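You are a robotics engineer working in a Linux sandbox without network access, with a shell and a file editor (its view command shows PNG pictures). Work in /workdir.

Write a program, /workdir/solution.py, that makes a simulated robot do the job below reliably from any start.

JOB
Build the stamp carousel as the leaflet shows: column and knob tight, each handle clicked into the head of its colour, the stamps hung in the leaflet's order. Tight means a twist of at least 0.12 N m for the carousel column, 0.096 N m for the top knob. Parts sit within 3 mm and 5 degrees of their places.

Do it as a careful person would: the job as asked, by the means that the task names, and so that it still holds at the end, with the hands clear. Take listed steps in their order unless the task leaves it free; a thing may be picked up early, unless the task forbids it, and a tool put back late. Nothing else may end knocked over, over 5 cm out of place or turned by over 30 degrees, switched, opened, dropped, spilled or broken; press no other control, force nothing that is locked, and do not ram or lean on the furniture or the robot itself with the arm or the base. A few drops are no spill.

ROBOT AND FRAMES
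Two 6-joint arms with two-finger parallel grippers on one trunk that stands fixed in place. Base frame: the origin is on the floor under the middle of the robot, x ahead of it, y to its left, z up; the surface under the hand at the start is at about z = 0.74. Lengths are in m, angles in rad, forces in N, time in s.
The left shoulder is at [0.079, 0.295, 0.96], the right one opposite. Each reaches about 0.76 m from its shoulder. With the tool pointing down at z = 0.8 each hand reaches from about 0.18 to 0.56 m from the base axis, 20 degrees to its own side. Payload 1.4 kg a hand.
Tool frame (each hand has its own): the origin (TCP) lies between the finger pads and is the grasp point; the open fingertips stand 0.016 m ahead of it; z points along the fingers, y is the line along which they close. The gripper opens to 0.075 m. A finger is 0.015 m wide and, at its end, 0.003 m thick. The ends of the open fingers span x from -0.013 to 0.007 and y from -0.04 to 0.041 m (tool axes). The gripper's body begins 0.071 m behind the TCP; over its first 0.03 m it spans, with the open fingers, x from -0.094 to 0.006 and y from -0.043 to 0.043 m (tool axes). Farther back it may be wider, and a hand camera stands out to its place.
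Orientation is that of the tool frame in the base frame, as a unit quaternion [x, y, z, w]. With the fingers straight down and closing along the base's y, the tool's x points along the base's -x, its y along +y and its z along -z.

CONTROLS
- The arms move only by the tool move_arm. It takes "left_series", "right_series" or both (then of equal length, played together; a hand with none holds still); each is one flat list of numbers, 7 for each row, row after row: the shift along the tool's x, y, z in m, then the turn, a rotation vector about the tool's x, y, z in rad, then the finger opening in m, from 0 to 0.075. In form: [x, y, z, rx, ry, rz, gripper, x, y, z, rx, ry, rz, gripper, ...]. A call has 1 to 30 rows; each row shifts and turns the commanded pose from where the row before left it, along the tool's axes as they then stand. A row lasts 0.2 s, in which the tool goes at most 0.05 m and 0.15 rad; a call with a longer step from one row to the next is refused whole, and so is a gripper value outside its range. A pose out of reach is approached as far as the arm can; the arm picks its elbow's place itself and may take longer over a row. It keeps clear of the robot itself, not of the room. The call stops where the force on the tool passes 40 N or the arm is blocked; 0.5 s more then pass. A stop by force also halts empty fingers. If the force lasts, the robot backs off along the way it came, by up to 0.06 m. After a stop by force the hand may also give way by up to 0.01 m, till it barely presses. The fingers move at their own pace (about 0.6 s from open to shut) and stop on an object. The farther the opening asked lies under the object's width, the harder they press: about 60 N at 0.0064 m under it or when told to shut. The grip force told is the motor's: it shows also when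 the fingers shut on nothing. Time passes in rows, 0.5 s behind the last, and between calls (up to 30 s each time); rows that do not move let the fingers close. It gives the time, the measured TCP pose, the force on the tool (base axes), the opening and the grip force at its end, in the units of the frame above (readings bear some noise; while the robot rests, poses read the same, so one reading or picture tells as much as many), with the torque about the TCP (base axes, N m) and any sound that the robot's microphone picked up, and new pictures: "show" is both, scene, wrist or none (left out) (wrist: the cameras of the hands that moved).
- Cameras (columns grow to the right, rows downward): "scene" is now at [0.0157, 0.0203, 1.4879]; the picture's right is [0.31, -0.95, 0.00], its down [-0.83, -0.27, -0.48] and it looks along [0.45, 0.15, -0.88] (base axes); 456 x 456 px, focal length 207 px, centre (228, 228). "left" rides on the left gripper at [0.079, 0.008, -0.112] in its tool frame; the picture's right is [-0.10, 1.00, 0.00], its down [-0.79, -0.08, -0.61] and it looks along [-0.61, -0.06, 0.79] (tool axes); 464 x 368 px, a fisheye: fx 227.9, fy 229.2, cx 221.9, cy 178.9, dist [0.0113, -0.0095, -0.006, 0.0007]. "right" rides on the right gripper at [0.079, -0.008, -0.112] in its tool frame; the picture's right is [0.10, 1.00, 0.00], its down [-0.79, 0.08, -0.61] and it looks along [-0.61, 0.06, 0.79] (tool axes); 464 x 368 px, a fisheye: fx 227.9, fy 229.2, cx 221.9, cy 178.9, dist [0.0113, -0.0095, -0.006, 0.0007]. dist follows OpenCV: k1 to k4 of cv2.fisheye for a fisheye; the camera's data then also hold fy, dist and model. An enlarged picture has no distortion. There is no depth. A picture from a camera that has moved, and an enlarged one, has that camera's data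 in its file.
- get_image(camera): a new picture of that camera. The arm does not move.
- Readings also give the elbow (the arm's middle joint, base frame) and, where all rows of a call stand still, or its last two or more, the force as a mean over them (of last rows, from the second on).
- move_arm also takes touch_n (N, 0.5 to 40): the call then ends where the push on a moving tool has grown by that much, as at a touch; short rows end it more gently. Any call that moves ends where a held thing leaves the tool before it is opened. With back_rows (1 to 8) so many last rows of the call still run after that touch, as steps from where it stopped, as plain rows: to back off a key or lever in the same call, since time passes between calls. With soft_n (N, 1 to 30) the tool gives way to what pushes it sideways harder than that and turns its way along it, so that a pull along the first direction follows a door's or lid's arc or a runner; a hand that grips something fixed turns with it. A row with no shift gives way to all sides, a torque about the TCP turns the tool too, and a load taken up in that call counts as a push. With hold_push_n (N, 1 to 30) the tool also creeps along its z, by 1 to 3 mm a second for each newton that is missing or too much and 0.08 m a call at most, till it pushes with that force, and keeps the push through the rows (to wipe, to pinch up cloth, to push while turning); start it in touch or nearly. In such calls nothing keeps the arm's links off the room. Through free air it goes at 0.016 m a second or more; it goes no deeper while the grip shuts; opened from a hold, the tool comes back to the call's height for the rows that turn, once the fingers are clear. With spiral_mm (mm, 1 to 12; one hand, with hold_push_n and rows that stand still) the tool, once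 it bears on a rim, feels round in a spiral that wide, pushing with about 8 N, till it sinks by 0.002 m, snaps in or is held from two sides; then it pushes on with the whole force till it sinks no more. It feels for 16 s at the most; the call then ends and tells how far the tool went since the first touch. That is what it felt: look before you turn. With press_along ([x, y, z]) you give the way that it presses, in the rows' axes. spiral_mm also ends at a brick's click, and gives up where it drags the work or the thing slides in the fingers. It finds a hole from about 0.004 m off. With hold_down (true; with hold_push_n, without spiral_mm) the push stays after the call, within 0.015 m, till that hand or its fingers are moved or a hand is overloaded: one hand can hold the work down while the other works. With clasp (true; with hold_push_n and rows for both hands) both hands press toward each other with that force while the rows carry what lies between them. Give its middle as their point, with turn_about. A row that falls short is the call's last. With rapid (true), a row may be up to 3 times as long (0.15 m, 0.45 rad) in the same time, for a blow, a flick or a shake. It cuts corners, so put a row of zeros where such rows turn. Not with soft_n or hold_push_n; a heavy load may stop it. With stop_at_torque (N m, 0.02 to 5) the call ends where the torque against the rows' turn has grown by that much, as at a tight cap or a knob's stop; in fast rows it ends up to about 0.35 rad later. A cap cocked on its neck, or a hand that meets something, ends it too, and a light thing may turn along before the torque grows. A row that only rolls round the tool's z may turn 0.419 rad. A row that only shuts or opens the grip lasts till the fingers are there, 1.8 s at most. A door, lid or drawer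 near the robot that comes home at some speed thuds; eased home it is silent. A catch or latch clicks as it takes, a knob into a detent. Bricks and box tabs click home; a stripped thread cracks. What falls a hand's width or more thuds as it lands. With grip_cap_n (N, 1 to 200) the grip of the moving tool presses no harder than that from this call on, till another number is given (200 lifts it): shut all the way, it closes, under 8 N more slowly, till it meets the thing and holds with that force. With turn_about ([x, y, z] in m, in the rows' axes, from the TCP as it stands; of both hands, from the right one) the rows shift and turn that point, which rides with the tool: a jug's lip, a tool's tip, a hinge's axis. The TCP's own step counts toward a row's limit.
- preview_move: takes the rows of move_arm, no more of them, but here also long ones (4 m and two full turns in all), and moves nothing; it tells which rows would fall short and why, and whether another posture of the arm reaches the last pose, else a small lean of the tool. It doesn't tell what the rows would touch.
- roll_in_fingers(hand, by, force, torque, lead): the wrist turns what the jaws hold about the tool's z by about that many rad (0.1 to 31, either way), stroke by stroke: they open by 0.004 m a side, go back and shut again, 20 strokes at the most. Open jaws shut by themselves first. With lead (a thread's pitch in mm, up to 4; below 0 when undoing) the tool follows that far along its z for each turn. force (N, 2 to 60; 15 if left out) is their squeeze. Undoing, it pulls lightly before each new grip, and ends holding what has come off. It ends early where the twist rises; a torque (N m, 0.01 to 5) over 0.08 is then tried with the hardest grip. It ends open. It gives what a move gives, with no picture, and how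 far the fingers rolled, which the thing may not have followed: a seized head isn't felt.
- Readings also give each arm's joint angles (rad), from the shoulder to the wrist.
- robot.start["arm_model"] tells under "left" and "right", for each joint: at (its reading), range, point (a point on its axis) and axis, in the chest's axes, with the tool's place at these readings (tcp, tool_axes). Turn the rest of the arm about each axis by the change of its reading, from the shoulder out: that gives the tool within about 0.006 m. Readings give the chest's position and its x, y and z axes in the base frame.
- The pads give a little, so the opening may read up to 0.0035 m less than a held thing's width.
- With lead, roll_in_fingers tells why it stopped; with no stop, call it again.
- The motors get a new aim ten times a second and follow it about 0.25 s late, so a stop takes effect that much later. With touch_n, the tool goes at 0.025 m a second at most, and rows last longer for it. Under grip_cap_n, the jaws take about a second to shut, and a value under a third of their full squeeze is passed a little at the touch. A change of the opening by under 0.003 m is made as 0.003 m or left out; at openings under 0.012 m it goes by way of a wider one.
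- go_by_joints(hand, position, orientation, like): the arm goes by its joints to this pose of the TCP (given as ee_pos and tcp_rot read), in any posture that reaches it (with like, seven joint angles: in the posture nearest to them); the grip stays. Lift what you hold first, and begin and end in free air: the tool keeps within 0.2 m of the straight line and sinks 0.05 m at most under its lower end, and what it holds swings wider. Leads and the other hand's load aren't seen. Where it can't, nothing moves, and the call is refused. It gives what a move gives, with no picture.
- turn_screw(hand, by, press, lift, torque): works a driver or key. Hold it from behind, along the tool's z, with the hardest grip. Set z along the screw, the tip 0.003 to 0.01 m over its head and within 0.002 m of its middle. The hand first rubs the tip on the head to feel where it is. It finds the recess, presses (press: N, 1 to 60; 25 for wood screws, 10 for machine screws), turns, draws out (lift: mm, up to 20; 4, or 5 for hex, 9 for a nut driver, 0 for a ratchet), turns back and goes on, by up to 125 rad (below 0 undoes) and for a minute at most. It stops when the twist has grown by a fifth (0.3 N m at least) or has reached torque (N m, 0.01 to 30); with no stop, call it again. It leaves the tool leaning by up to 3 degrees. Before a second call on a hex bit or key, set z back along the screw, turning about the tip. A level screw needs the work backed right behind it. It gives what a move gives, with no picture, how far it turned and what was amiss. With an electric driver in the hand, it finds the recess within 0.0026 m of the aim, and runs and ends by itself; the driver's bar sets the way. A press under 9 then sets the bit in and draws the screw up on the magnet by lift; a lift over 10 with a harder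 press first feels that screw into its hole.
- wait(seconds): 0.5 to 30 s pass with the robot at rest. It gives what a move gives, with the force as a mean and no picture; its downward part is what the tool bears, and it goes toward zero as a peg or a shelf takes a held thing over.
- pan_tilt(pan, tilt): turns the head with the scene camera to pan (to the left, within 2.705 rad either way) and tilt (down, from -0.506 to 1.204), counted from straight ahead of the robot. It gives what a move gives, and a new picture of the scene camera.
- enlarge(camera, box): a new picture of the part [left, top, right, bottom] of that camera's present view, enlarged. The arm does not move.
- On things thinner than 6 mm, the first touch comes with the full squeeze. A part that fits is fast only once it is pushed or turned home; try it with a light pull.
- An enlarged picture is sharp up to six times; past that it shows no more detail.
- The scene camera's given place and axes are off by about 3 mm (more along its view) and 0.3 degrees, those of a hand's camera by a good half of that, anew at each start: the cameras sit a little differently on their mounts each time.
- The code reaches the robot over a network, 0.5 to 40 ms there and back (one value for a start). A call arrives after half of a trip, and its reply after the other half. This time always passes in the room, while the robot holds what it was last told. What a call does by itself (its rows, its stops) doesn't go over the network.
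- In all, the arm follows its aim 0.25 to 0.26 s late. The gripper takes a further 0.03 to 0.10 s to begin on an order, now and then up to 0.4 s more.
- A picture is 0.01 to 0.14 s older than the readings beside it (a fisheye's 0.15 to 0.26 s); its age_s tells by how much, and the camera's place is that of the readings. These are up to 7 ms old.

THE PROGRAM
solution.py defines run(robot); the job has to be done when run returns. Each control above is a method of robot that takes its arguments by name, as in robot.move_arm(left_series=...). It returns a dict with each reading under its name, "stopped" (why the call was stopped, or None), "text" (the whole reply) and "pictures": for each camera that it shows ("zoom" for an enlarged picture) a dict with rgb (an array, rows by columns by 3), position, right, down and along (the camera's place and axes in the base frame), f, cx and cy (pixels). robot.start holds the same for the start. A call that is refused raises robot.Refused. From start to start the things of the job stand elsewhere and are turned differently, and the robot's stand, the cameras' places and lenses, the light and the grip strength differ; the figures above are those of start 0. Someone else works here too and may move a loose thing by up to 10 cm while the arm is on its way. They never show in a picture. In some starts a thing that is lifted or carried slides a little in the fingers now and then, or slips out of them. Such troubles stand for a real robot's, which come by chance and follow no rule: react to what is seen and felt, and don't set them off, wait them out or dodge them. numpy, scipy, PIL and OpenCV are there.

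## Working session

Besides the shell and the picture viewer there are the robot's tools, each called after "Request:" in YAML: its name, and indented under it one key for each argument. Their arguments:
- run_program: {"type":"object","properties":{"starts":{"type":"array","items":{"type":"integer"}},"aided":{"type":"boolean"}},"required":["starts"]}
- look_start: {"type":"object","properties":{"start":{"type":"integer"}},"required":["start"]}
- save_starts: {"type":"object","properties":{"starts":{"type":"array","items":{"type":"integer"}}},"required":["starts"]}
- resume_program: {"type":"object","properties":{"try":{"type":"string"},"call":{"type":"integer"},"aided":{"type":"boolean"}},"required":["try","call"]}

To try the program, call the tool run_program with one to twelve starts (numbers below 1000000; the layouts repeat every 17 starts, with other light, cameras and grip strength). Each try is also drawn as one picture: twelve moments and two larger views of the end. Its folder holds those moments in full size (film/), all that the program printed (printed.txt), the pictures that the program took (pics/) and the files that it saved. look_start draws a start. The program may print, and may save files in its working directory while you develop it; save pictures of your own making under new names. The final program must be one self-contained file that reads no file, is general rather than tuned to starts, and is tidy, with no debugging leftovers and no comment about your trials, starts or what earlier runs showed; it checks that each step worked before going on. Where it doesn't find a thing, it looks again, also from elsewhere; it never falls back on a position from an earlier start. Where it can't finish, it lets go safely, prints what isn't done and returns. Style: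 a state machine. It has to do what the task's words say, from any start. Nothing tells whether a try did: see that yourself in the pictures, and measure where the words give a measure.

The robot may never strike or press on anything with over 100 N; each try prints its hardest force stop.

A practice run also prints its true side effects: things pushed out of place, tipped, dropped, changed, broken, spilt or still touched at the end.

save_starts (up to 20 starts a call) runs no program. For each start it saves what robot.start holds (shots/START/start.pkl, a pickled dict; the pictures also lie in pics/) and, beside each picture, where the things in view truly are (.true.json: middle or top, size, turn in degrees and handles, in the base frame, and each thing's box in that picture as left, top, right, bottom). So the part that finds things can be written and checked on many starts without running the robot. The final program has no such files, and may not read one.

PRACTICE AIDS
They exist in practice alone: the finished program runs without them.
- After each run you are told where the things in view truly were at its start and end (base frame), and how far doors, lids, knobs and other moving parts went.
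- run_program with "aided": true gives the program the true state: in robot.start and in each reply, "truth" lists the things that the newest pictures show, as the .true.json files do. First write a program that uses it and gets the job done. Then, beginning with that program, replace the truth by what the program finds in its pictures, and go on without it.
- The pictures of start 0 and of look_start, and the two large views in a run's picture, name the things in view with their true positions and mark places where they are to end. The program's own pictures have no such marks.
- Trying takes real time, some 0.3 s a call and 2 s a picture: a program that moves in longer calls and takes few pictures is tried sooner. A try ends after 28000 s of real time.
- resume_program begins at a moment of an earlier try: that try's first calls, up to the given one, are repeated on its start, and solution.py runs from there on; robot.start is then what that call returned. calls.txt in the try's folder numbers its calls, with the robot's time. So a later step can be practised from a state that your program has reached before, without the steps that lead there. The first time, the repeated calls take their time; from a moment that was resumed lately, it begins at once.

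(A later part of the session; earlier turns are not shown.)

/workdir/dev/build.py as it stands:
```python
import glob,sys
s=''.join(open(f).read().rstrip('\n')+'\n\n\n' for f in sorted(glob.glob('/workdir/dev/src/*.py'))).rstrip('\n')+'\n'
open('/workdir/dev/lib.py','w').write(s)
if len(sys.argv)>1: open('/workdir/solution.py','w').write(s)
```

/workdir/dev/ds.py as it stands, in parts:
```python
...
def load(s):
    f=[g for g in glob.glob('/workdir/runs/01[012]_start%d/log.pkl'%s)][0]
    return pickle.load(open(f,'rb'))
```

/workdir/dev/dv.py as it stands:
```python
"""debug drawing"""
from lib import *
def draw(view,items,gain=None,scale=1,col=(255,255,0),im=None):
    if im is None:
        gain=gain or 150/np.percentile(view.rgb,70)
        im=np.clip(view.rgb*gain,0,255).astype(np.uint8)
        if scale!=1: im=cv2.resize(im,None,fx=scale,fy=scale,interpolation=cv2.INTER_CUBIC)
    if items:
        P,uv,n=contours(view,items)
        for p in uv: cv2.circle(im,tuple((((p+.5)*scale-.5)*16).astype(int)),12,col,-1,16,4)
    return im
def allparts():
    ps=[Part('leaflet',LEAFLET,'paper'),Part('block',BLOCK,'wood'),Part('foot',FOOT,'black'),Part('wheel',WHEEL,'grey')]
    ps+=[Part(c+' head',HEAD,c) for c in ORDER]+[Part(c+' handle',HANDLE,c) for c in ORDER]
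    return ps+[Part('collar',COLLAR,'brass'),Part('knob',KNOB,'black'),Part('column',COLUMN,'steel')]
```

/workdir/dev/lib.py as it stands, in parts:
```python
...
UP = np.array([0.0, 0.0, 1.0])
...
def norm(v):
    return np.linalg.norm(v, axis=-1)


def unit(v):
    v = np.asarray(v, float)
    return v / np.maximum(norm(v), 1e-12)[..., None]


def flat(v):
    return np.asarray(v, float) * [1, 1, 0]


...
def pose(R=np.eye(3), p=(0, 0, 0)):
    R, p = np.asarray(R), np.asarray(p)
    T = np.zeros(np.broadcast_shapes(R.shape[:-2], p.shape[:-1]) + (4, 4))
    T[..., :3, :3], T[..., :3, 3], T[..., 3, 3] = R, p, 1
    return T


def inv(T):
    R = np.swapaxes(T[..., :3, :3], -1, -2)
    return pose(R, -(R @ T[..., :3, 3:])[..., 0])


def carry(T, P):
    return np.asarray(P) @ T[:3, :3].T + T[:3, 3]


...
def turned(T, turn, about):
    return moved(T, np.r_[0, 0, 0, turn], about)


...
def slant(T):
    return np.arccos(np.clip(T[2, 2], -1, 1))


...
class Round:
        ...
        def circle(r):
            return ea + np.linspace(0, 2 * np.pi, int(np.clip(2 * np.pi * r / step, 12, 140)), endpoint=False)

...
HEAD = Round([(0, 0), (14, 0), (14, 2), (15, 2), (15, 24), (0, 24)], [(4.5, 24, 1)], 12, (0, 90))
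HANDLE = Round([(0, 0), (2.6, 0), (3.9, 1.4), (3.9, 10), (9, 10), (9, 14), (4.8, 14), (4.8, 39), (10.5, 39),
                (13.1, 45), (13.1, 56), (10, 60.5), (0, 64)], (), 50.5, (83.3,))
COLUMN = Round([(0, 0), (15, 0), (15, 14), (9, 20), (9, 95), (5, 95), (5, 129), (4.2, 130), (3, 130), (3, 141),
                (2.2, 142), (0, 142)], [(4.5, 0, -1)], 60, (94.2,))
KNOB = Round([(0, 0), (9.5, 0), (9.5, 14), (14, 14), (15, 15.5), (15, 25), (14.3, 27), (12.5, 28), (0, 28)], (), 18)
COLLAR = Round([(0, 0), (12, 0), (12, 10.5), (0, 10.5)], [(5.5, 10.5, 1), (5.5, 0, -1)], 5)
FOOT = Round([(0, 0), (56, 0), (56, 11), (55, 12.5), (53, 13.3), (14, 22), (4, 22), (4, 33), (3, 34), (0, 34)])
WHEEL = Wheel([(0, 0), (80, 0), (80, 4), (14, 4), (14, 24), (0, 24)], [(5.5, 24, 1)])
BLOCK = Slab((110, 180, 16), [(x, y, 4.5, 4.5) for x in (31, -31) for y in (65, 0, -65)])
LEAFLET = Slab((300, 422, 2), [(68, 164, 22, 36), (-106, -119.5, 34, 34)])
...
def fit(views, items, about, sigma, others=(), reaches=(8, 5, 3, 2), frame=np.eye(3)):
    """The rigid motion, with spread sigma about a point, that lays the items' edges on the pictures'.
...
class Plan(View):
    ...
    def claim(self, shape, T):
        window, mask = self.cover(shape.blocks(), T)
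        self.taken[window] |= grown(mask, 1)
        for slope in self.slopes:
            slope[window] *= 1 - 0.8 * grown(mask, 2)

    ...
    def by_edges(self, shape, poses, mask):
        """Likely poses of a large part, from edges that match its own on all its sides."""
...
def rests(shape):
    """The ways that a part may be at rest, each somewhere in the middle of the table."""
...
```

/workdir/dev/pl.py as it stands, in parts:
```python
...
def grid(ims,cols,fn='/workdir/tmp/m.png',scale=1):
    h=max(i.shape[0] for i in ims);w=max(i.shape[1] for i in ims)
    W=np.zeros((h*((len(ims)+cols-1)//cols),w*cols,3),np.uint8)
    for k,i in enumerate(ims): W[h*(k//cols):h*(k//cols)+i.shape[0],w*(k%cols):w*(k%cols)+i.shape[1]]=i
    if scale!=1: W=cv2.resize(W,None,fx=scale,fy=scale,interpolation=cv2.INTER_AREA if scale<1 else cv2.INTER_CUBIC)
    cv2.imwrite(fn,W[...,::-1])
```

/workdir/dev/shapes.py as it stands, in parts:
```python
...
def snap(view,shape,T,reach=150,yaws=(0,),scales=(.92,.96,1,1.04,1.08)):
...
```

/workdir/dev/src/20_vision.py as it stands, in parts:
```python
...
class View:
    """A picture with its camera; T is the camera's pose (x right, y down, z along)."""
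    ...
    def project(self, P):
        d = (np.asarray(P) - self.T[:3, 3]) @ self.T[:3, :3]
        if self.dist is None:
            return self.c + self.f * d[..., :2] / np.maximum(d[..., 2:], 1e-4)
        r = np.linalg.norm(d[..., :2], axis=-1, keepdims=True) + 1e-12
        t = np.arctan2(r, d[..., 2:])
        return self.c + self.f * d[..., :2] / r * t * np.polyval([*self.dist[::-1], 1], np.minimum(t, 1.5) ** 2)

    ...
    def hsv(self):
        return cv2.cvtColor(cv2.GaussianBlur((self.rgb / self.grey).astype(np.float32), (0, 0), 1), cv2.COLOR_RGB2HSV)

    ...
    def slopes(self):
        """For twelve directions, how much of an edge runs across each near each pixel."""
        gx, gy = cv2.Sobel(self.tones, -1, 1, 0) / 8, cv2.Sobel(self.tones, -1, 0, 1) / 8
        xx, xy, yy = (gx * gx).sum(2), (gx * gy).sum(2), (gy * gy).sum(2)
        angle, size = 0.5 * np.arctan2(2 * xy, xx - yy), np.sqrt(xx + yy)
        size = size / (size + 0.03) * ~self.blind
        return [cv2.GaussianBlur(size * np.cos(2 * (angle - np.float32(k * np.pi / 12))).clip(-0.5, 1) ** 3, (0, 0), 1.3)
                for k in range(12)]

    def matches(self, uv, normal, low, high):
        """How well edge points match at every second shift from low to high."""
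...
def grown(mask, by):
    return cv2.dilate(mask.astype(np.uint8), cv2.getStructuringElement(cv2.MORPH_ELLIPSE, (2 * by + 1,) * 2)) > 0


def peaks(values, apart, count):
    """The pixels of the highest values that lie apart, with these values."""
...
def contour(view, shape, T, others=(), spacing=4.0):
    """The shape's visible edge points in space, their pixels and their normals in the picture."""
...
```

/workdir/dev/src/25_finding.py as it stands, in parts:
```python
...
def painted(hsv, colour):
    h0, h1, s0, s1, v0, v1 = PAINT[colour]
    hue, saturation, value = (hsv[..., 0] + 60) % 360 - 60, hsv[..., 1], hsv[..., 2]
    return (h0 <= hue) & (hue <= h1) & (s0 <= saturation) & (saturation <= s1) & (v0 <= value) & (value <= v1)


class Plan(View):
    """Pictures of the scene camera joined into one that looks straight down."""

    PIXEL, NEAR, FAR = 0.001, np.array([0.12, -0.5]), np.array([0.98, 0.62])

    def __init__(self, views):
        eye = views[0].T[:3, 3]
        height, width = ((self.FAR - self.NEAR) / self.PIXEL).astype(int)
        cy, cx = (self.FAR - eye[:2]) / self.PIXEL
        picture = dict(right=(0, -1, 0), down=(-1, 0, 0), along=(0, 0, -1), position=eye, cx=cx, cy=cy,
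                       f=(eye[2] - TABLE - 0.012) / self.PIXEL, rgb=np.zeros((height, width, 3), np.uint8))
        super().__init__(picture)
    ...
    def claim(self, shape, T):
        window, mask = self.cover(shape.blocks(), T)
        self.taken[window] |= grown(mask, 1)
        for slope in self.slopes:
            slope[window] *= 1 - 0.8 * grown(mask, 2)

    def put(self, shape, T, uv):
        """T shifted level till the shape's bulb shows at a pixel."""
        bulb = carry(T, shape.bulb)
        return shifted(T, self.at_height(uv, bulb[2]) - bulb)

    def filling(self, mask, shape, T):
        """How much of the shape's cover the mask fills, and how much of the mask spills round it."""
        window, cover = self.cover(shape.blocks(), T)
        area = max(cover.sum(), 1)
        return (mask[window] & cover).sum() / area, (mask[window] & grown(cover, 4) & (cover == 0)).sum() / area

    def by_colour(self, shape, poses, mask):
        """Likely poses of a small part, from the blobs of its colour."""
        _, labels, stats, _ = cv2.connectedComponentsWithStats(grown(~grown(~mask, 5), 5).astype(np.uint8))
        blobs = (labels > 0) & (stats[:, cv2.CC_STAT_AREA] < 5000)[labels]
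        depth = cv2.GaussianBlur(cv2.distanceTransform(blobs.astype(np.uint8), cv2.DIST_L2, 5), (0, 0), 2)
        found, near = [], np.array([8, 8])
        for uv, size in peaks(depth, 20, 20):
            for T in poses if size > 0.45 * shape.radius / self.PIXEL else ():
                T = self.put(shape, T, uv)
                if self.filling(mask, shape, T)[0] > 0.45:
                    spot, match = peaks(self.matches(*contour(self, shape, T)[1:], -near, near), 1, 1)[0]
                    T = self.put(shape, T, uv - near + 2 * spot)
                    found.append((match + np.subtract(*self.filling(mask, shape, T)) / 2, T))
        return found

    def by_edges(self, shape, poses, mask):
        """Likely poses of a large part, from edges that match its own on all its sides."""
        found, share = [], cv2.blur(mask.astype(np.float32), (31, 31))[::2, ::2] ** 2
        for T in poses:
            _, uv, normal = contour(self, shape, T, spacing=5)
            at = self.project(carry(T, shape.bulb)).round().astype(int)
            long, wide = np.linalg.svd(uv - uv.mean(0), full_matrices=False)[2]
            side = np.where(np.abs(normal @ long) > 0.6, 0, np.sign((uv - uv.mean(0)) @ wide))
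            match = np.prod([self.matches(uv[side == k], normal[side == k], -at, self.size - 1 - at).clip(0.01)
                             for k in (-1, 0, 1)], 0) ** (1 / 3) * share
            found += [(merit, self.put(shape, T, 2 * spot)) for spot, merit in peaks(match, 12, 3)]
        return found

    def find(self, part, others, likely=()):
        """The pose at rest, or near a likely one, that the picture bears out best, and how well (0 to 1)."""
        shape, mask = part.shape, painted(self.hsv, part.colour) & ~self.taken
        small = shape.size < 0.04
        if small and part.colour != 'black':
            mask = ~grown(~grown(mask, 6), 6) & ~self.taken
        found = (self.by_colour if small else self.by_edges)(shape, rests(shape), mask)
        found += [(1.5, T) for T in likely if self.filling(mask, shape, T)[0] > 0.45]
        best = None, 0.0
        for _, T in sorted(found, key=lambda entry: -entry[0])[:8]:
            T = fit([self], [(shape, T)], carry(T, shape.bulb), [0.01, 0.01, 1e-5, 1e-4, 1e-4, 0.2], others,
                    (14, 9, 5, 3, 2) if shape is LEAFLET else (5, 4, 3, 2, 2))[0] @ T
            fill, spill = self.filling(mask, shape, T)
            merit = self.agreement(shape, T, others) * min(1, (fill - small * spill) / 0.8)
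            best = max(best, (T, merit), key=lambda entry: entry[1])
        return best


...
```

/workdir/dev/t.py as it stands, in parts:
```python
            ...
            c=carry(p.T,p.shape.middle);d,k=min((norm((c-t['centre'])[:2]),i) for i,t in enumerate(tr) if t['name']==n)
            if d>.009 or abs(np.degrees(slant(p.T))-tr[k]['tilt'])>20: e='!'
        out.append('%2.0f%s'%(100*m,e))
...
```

View /workdir/tmp/m.png

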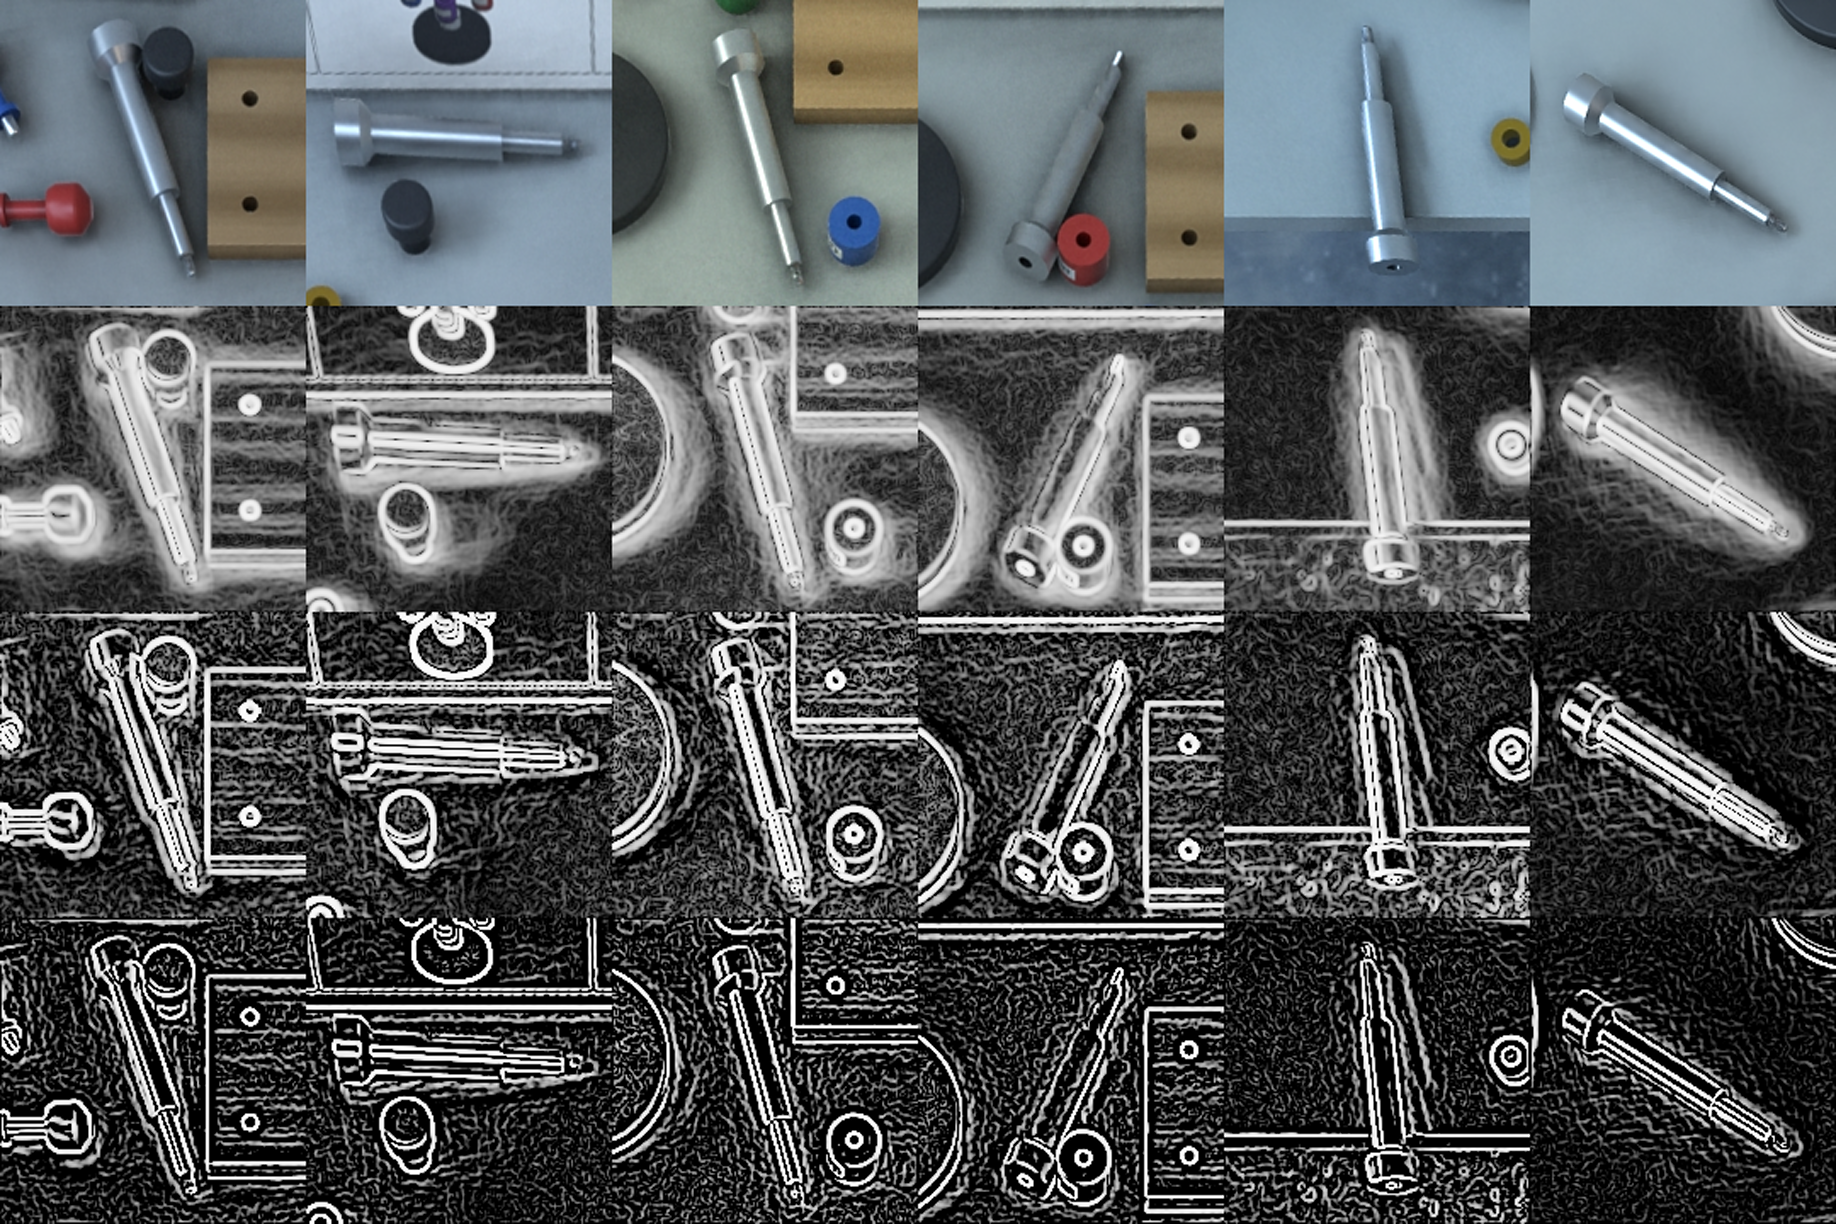

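```bash
cd /workdir/dev; python3 - <<'E'
s=open('src/20_vision.py').read()
s=s.replace("        size = size / (size + 0.03) * ~self.blind\n","        size = np.maximum(size - cv2.GaussianBlur(size, (0, 0), 1.5), 0)\n        size = size / (size + 0.004) * ~self.blind\n")
open('src/20_vision.py','w').write(s)
s=open('src/25_finding.py').read()
s=s.replace('''        found, near = [], np.array([8, 8])
        for uv, size in peaks(depth, 20, 20):
            for T in poses if size > 0.45 * shape.radius / self.PIXEL else ():
                T = self.put(shape, T, uv)
                if self.filling(mask, shape, T)[0] > 0.45:
                    spot, match = peaks(self.matches(*contour(self, shape, T)[1:], -near, near), 1, 1)[0]
                    T = self.put(shape, T, uv - near + 2 * spot)
                    found.append((match + np.subtract(*self.filling(mask, shape, T)) / 2, T))
        return found
''','''        spots = [uv for uv, size in peaks(depth, 20, 20) if size > 0.45 * shape.radius / self.PIXEL]
        tried = [self.put(shape, T, uv) for uv in spots for T in poses]
        found = [self.snap(shape, T, 8) for T in tried if self.filling(mask, shape, T)[0] > 0.45]
        return [(match + np.subtract(*self.filling(mask, shape, T)) / 2, T) for match, T in found]
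''')
s=s.replace('''    def by_colour(''','''    def snap(self, shape, T, reach, turns=(0,)):
        """The best match of the shape's edges near T, and its pose."""
        found, near, bulb = [], np.array([reach, reach]), carry(T, shape.bulb)
        for turn in turns:
            tried = turned(T, UP * turn, bulb)
            spot, match = peaks(self.matches(*contour(self, shape, tried)[1:], -near, near), 1, 1)[0]
            found.append((match, self.put(shape, tried, self.project(bulb) - near + 2 * spot)))
        return max(found, key=lambda entry: entry[0])

    def by_colour(''')
s=s.replace("peaks(match, 12, 3)]\n        return found","peaks(match, 12, 3)]\n        found = sorted(found, key=lambda entry: -entry[0])[:16]\n        return [self.snap(shape, T, 14, np.linspace(-0.06, 0.06, 7)) for _, T in found]")
s=s.replace("(14, 9, 5, 3, 2) if shape is LEAFLET else (5, 4, 3, 2, 2))","(4, 3, 2, 2) if small else (2, 2))")
s=s.replace('''            best = max(best, (T, merit), key''','''            merit *= 1 if shape is not HEAD or slant(T) < 0.3 else 0.8
            best = max(best, (T, merit), key''')
s=s.replace('''        self.taken[window] |= grown(mask, 1)
''','''        self.taken[window] |= grown(mask, 1) & (shape is not BLOCK or painted(self.hsv[window], 'steel'))
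''')
s=s.replace("(shape is not BLOCK or painted(self.hsv[window], 'steel'))","(shape is not BLOCK)")
open('src/25_finding.py','w').write(s)
s=open('t.py').read()
s=s.replace("if d>.009","if d>.013")
open('t.py','w').write(s)
E
python3 build.py; OMP_NUM_THREADS=1 python3 t.py $(seq 0 16)
cat > t2.py <<'E'
from dv import *; from ds import *; from pl import *
import sys
ims=[]
for s in range(17):
    L=load(s); P=Plan([View(p) for p in L if p['tag'] in('wide','map','leaflet')]); M=dict(pickle.load(open('/workdir/tmp/map_%d.pkl'%s,'rb')))
    c=[t['centre'] for t in L[0]['truth'] if 'column' in t['name']][0]
    u,v=P.project(c).astype(int)
    im=draw(P,[(COLUMN,M['column'])],scale=1.7)
    ims.append(im[int((v-85)*1.7):int((v+85)*1.7),int((u-85)*1.7):int((u+85)*1.7)])
grid(ims,6)
E
python3 t2.py
```

```text
 0 5.6s 73 89 86 85 78 80 93 86 87 88 70 73 67 70 46 78 85 62 59!
 1 5.5s 79 87 77 83 84 85 73 84 83 86 64 66 80 59 61 67 89 82 78
 2 5.5s 67 92 93 85 81 84 86 80 84 86 83 75 71 68 67 70 86 85 78
 3 5.7s 68 68 63 73 81 88 79 79 78 80 63 42 65 63 71 64 79 75 54!
 4 5.9s 77 89 81 86 83 94 86 86 82 91 65 77 67 61 73 68 80 82 72
 5 5.8s 76 86 86 86 85 89 85 84 85 89 62 77 67 61 67 72 91 86 63!
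 6 5.6s 67 89 95 89 86 82 91 87 89 90 72 70 80 67 67 82 93 89 65!
 7 5.6s 71 96 94 87 83 87 86 85 87 91 78 68 67 61 66 78 93 84 59!
 8 5.6s 76 95 91 84 88 88 83 88 82 89 69 72 68 73 65 66 88 83 63
 9 6.9s 73 82 72 79 79 80 89 83 84 84 67 68 66 63 65 62 82 77 58
10 7.1s 68 96 92 89 82 77 88 87 92 87 63 45 76 65 80 70 87 82 60
11 7.0s 67 83 75 80 83 68 91 84 80 86 67 71 75 66 73 61 80 76 53!
12 6.6s 80 87 80 85 84 74 83 81 81 88 58 69 77 75 75 65 79 86 71
13 5.8s 66 96 94 87 90 82 88 81 89 87 80 66 61 43 80 66 89 94 52
14 5.6s 64 79 67 79 86 90 94 87 85 91 73 72 73 73 64 61 90 88 63!
15 5.4s 76 92 76 78 85 87 90 80 75 84 68 62 67 58 71 79 88 88 72
16 5.5s 78 88 81 81 86 80 81 83 79 82 64 66 68 64 64 64 81 78 61
[1.  0.6 0.1 0.7 0.1 0.1 0.1 0.1 0.1 0.1 0.1 0.1 0.2 0.2 0.2 0.2 0.1 0.1
 1.1]
```

View /workdir/tmp/m.png

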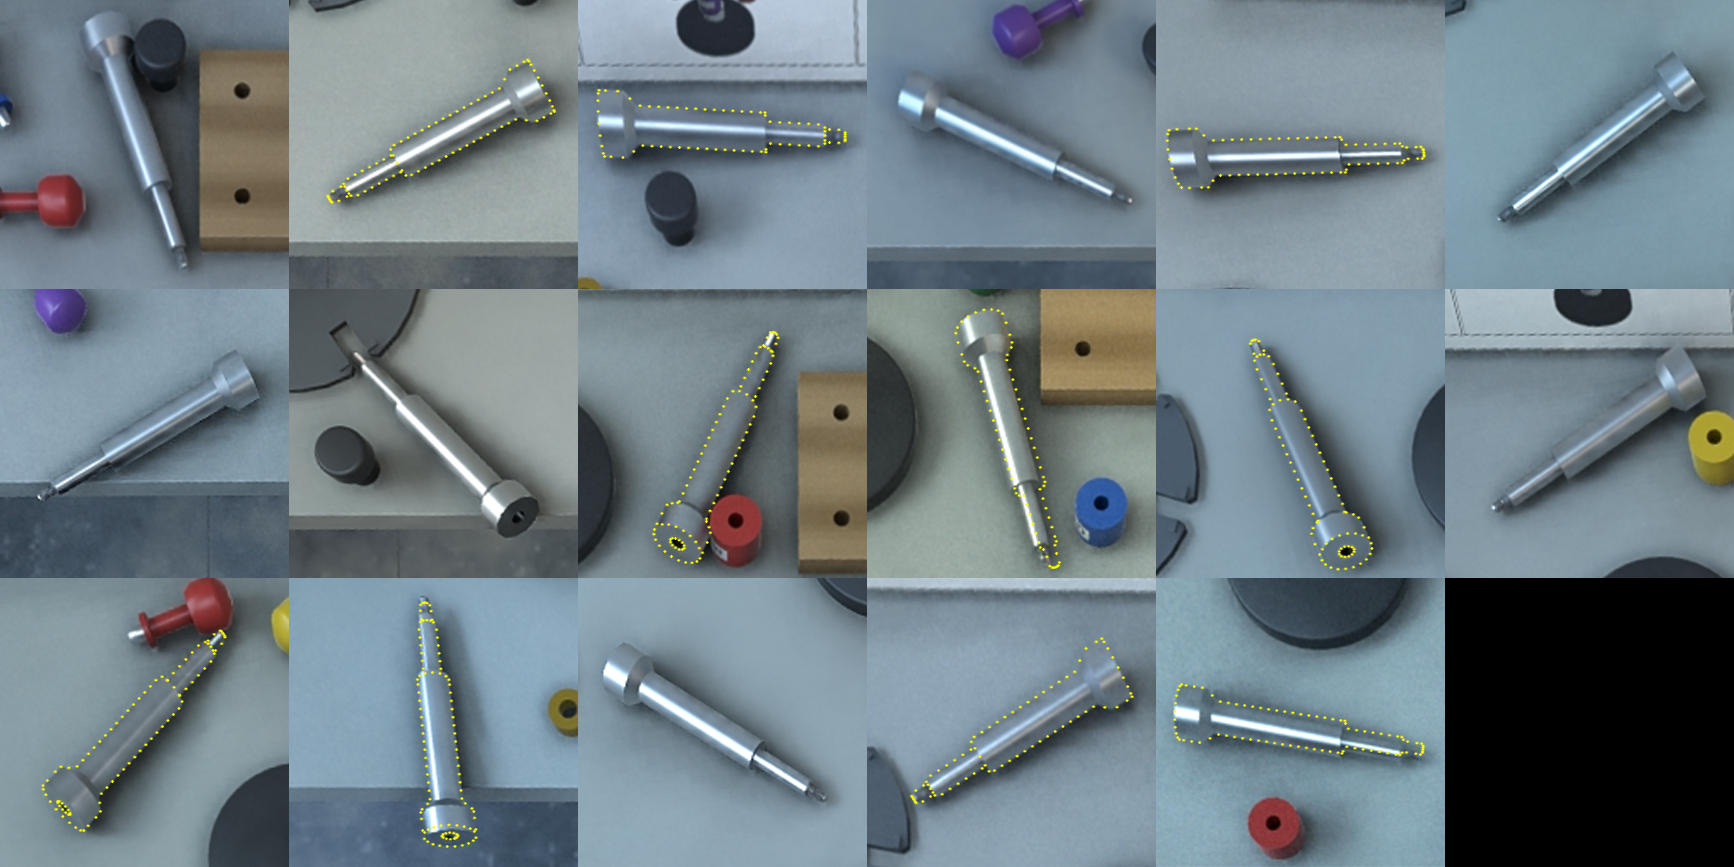

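```bash
cd /workdir/dev; cat > t2.py <<'E'
from dv import *; from ds import *; from pl import *
import sys
ims=[]
for s in (0,3,5,6,7,11,14):
    L=load(s); P=Plan([View(p) for p in L if p['tag'] in('wide','map','leaflet')]); M=dict(pickle.load(open('/workdir/tmp/map_%d.pkl'%s,'rb')))
    ps=allparts()
    for p in ps[:-1]: P.claim(p.shape,M[p.name])
    c=np.array([t['centre'] for t in L[0]['truth'] if 'column' in t['name']][0])
    mask=painted(P.hsv,'steel')&~P.taken
    f=P.by_edges(COLUMN,rests(COLUMN),mask)
    print(s,np.round(M['column'][:2,3],2),' '.join('%.0f%s'%(100*m,'*' if norm(carry(T,COLUMN.middle)-c)<.02 else '') for m,T in f))
E
python3 t2.py
```

```text
0 [0.73 0.64] 21* 30* 32 15 27* 16 15 29* 17* 17 15 14 30 12 26 13
3 [0.79 0.62] 29* 30 27* 26* 19* 22 27 29 20 17 17 18 18 18 20 25*
5 [0.29 0.62] 19 18 19 28* 30* 24 15 23 14 27 24* 15 12 18 26 21*
6 [0.79 0.64] 27* 26* 22* 27* 17 32 27 15 15 18 16 16 15 15 13 18
7 [0.79 0.63] 32* 25* 24* 31* 24* 18 31 17 25* 28 16 16 25* 16 25 22
11 [0.57 0.63] 28* 28* 19 26 19 24 24 24 13 19* 27* 20* 14 14 18 25
14 [0.29 0.61] 27* 24* 19 19 18 24* 27* 26 22 24 18* 19* 27* 25 19 17*
```

```bash
cd /workdir/dev; python3 - <<'E'
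s=open('src/25_finding.py').read()
s=s.replace("        found, share = [], cv2.blur(mask.astype(np.float32), (31, 31))[::2, ::2] ** 2\n","        inner = np.pad(mask[60:-60, 80:-80], [(60, 60), (80, 80)])\n        found, share = [], cv2.blur(inner.astype(np.float32), (31, 31))[::2, ::2] ** 2\n")
s=s.replace("np.array([0.12, -0.5]), np.array([0.98, 0.62])","np.array([0.1, -0.52]), np.array([0.98, 0.64])")
open('src/25_finding.py','w').write(s)
E
python3 build.py; OMP_NUM_THREADS=1 python3 t.py $(seq 0 16)
cat > t2.py <<'E'
from dv import *; from ds import *; from pl import *
import sys
ims=[]
for s in range(17):
    L=load(s); P=Plan([View(p) for p in L if p['tag'] in('wide','map','leaflet')]); M=dict(pickle.load(open('/workdir/tmp/map_%d.pkl'%s,'rb')))
    c=[t['centre'] for t in L[0]['truth'] if 'column' in t['name']][0]
    u,v=P.project(c).astype(int)
    im=draw(P,[(COLUMN,M['column'])],scale=1.5)
    ims.append(im[int((v-85)*1.5):int((v+85)*1.5),int((u-85)*1.5):int((u+85)*1.5)])
    for a,n in ((3,'orange handle'),(10,'orange handle'),(13,'green handle'),(0,'blue handle')):
        if a==s:
            u,v=P.project(carry(M[n],HANDLE.middle)).astype(int);im=draw(P,[(HANDLE,M[n])],scale=3);ims.append(im[(v-42)*3:(v+42)*3,(u-42)*3:(u+42)*3])
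grid(ims,7)
E
python3 t2.py
```

```text
 0 6.3s 73 89 86 85 78 80 93 86 87 89 71 72 67 70 46 78 85 62 54
 1 5.9s 79 87 77 83 83 85 73 84 83 86 64 66 81 59 61 67 89 82 78
 2 5.7s 67 92 93 85 81 84 86 80 83 86 83 74 71 67 68 70 86 85 78
 3 5.4s 68 68 63 73 81 88 79 78 78 80 62 41 65 63 70 64 79 76 54
 4 5.5s 77 89 81 86 83 94 86 86 82 91 65 77 67 61 72 68 80 82 71
 5 5.6s 76 86 86 86 85 89 85 84 85 89 62 77 67 61 67 72 91 86 61
 6 5.6s 67 89 95 89 86 82 91 87 90 90 72 70 80 67 66 82 93 89 62
 7 5.7s 71 96 94 87 83 87 85 85 88 91 78 69 67 61 66 78 93 84 58
 8 5.9s 76 95 91 84 88 88 83 88 82 87 69 72 68 73 65 66 89 83 63
 9 5.8s 73 82 72 79 79 80 88 83 84 84 67 69 66 63 65 61 82 77 58
10 5.7s 68 96 92 89 82 77 88 87 92 87 63 44 77 65 80 70 87 82 60
11 6.3s 67 83 75 80 83 68 91 84 80 86 67 71 75 66 73 61 80 77 49
12 7.1s 80 87 80 85 84 74 84 81 80 88 58 69 78 75 75 66 79 86 71
13 7.6s 66 96 94 87 90 82 88 81 89 87 80 66 62 43 80 66 89 94 52
14 7.4s 64 79 67 79 86 90 94 87 85 91 72 72 71 71 64 61 90 88 56!
15 6.9s 76 92 76 78 85 87 90 80 75 84 68 62 66 58 71 79 88 88 72
16 6.6s 78 88 81 81 86 80 81 83 79 82 65 66 68 64 64 64 81 78 61
[1.2 0.7 0.1 0.8 0.1 0.2 0.2 0.1 0.1 0.1 0.2 0.2 0.2 0.2 0.2 0.2 0.1 0.1
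 1.4]
```

View /workdir/tmp/m.png

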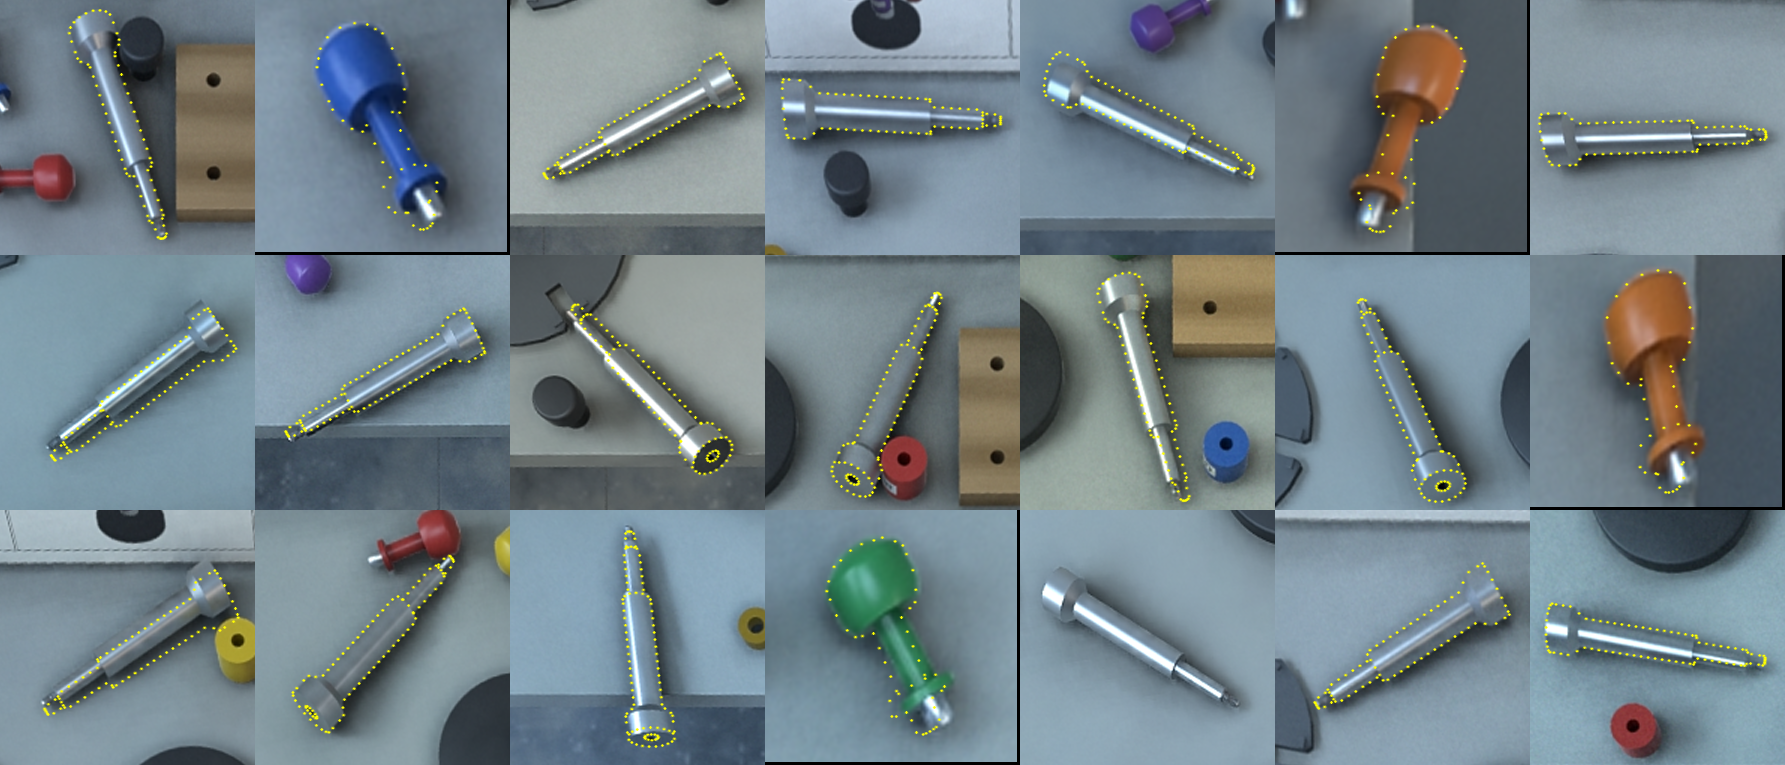

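```bash
cd /workdir/dev; cat > t2.py <<'E'
from dv import *; from ds import *; from pl import *
import sys
I=pickle.load(open('/workdir/tmp/init.pkl','rb'))
SH=dict(handle=HANDLE,head=HEAD,column=COLUMN,knob=KNOB,collar=COLLAR,foot=FOOT,wheel=WHEEL)
ims=[]
for n,p,T in I:
    if n not in sys.argv[1:]: continue
    v=View(p);sh=SH[n]
    T=fit([v],[(sh,T)],carry(T,sh.middle),[.005]*3+[.05]*3,reaches=(6,4,3,2,2))[0]@T
    eye=carry(inv(T),v.T[:3,3]); e=unit(flat(eye)); side=np.cross(UP,e)
    k=14000 if sh.length<.1 else 11000
    a,b=np.meshgrid(np.arange(-.004,sh.length+.004,1/k),np.arange(-sh.radius-.002,sh.radius+.002,1/k))
    q=v.project(carry(T,a[...,None]*UP+b[...,None]*side)).astype(np.float32)
    im=np.clip(cv2.remap(v.rgb,q[...,0],q[...,1],cv2.INTER_CUBIC)*1.5,0,255).astype(np.uint8)
    P,uv,_=contour(v,sh,T,spacing=3)
    Q=carry(inv(T),P); Q=eye+(Q-eye)*(-(eye@e)/((Q-eye)@e))[:,None]
    for z,y in zip(Q[:,2],Q@side): cv2.circle(im,(int((z+.004)*k*16),int((y+sh.radius+.002)*k*16)),20,(255,255,0),-1,16,4)
    for z in range(0,int(sh.length*1000)+1,5): cv2.putText(im,str(z),(int((z/1000+.004)*k)-6,12),0,.4,(0,0,0))
    print(n,np.round(eye,3),np.degrees(slant(T)).round(1),round(v.f[0]))
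    ims.append(im)
grid(ims,2 if 'column' not in sys.argv else 1,scale=.9)
E
python3 t2.py handle; cp ../tmp/m.png ../tmp/m2.png; python3 t2.py column
```

```text
handle [-0.207 -0.066 -0.005] 80.4 795
handle [-0.149 -0.141 -0.107] 76.7 817
handle [-0.8    0.025 -0.294] 82.2 1259
column [-0.204  0.075  0.122] 96.2 393
column [-0.14   0.17   0.196] 97.1 404
column [-0.74   0.396 -0.059] 94.0 1259
```

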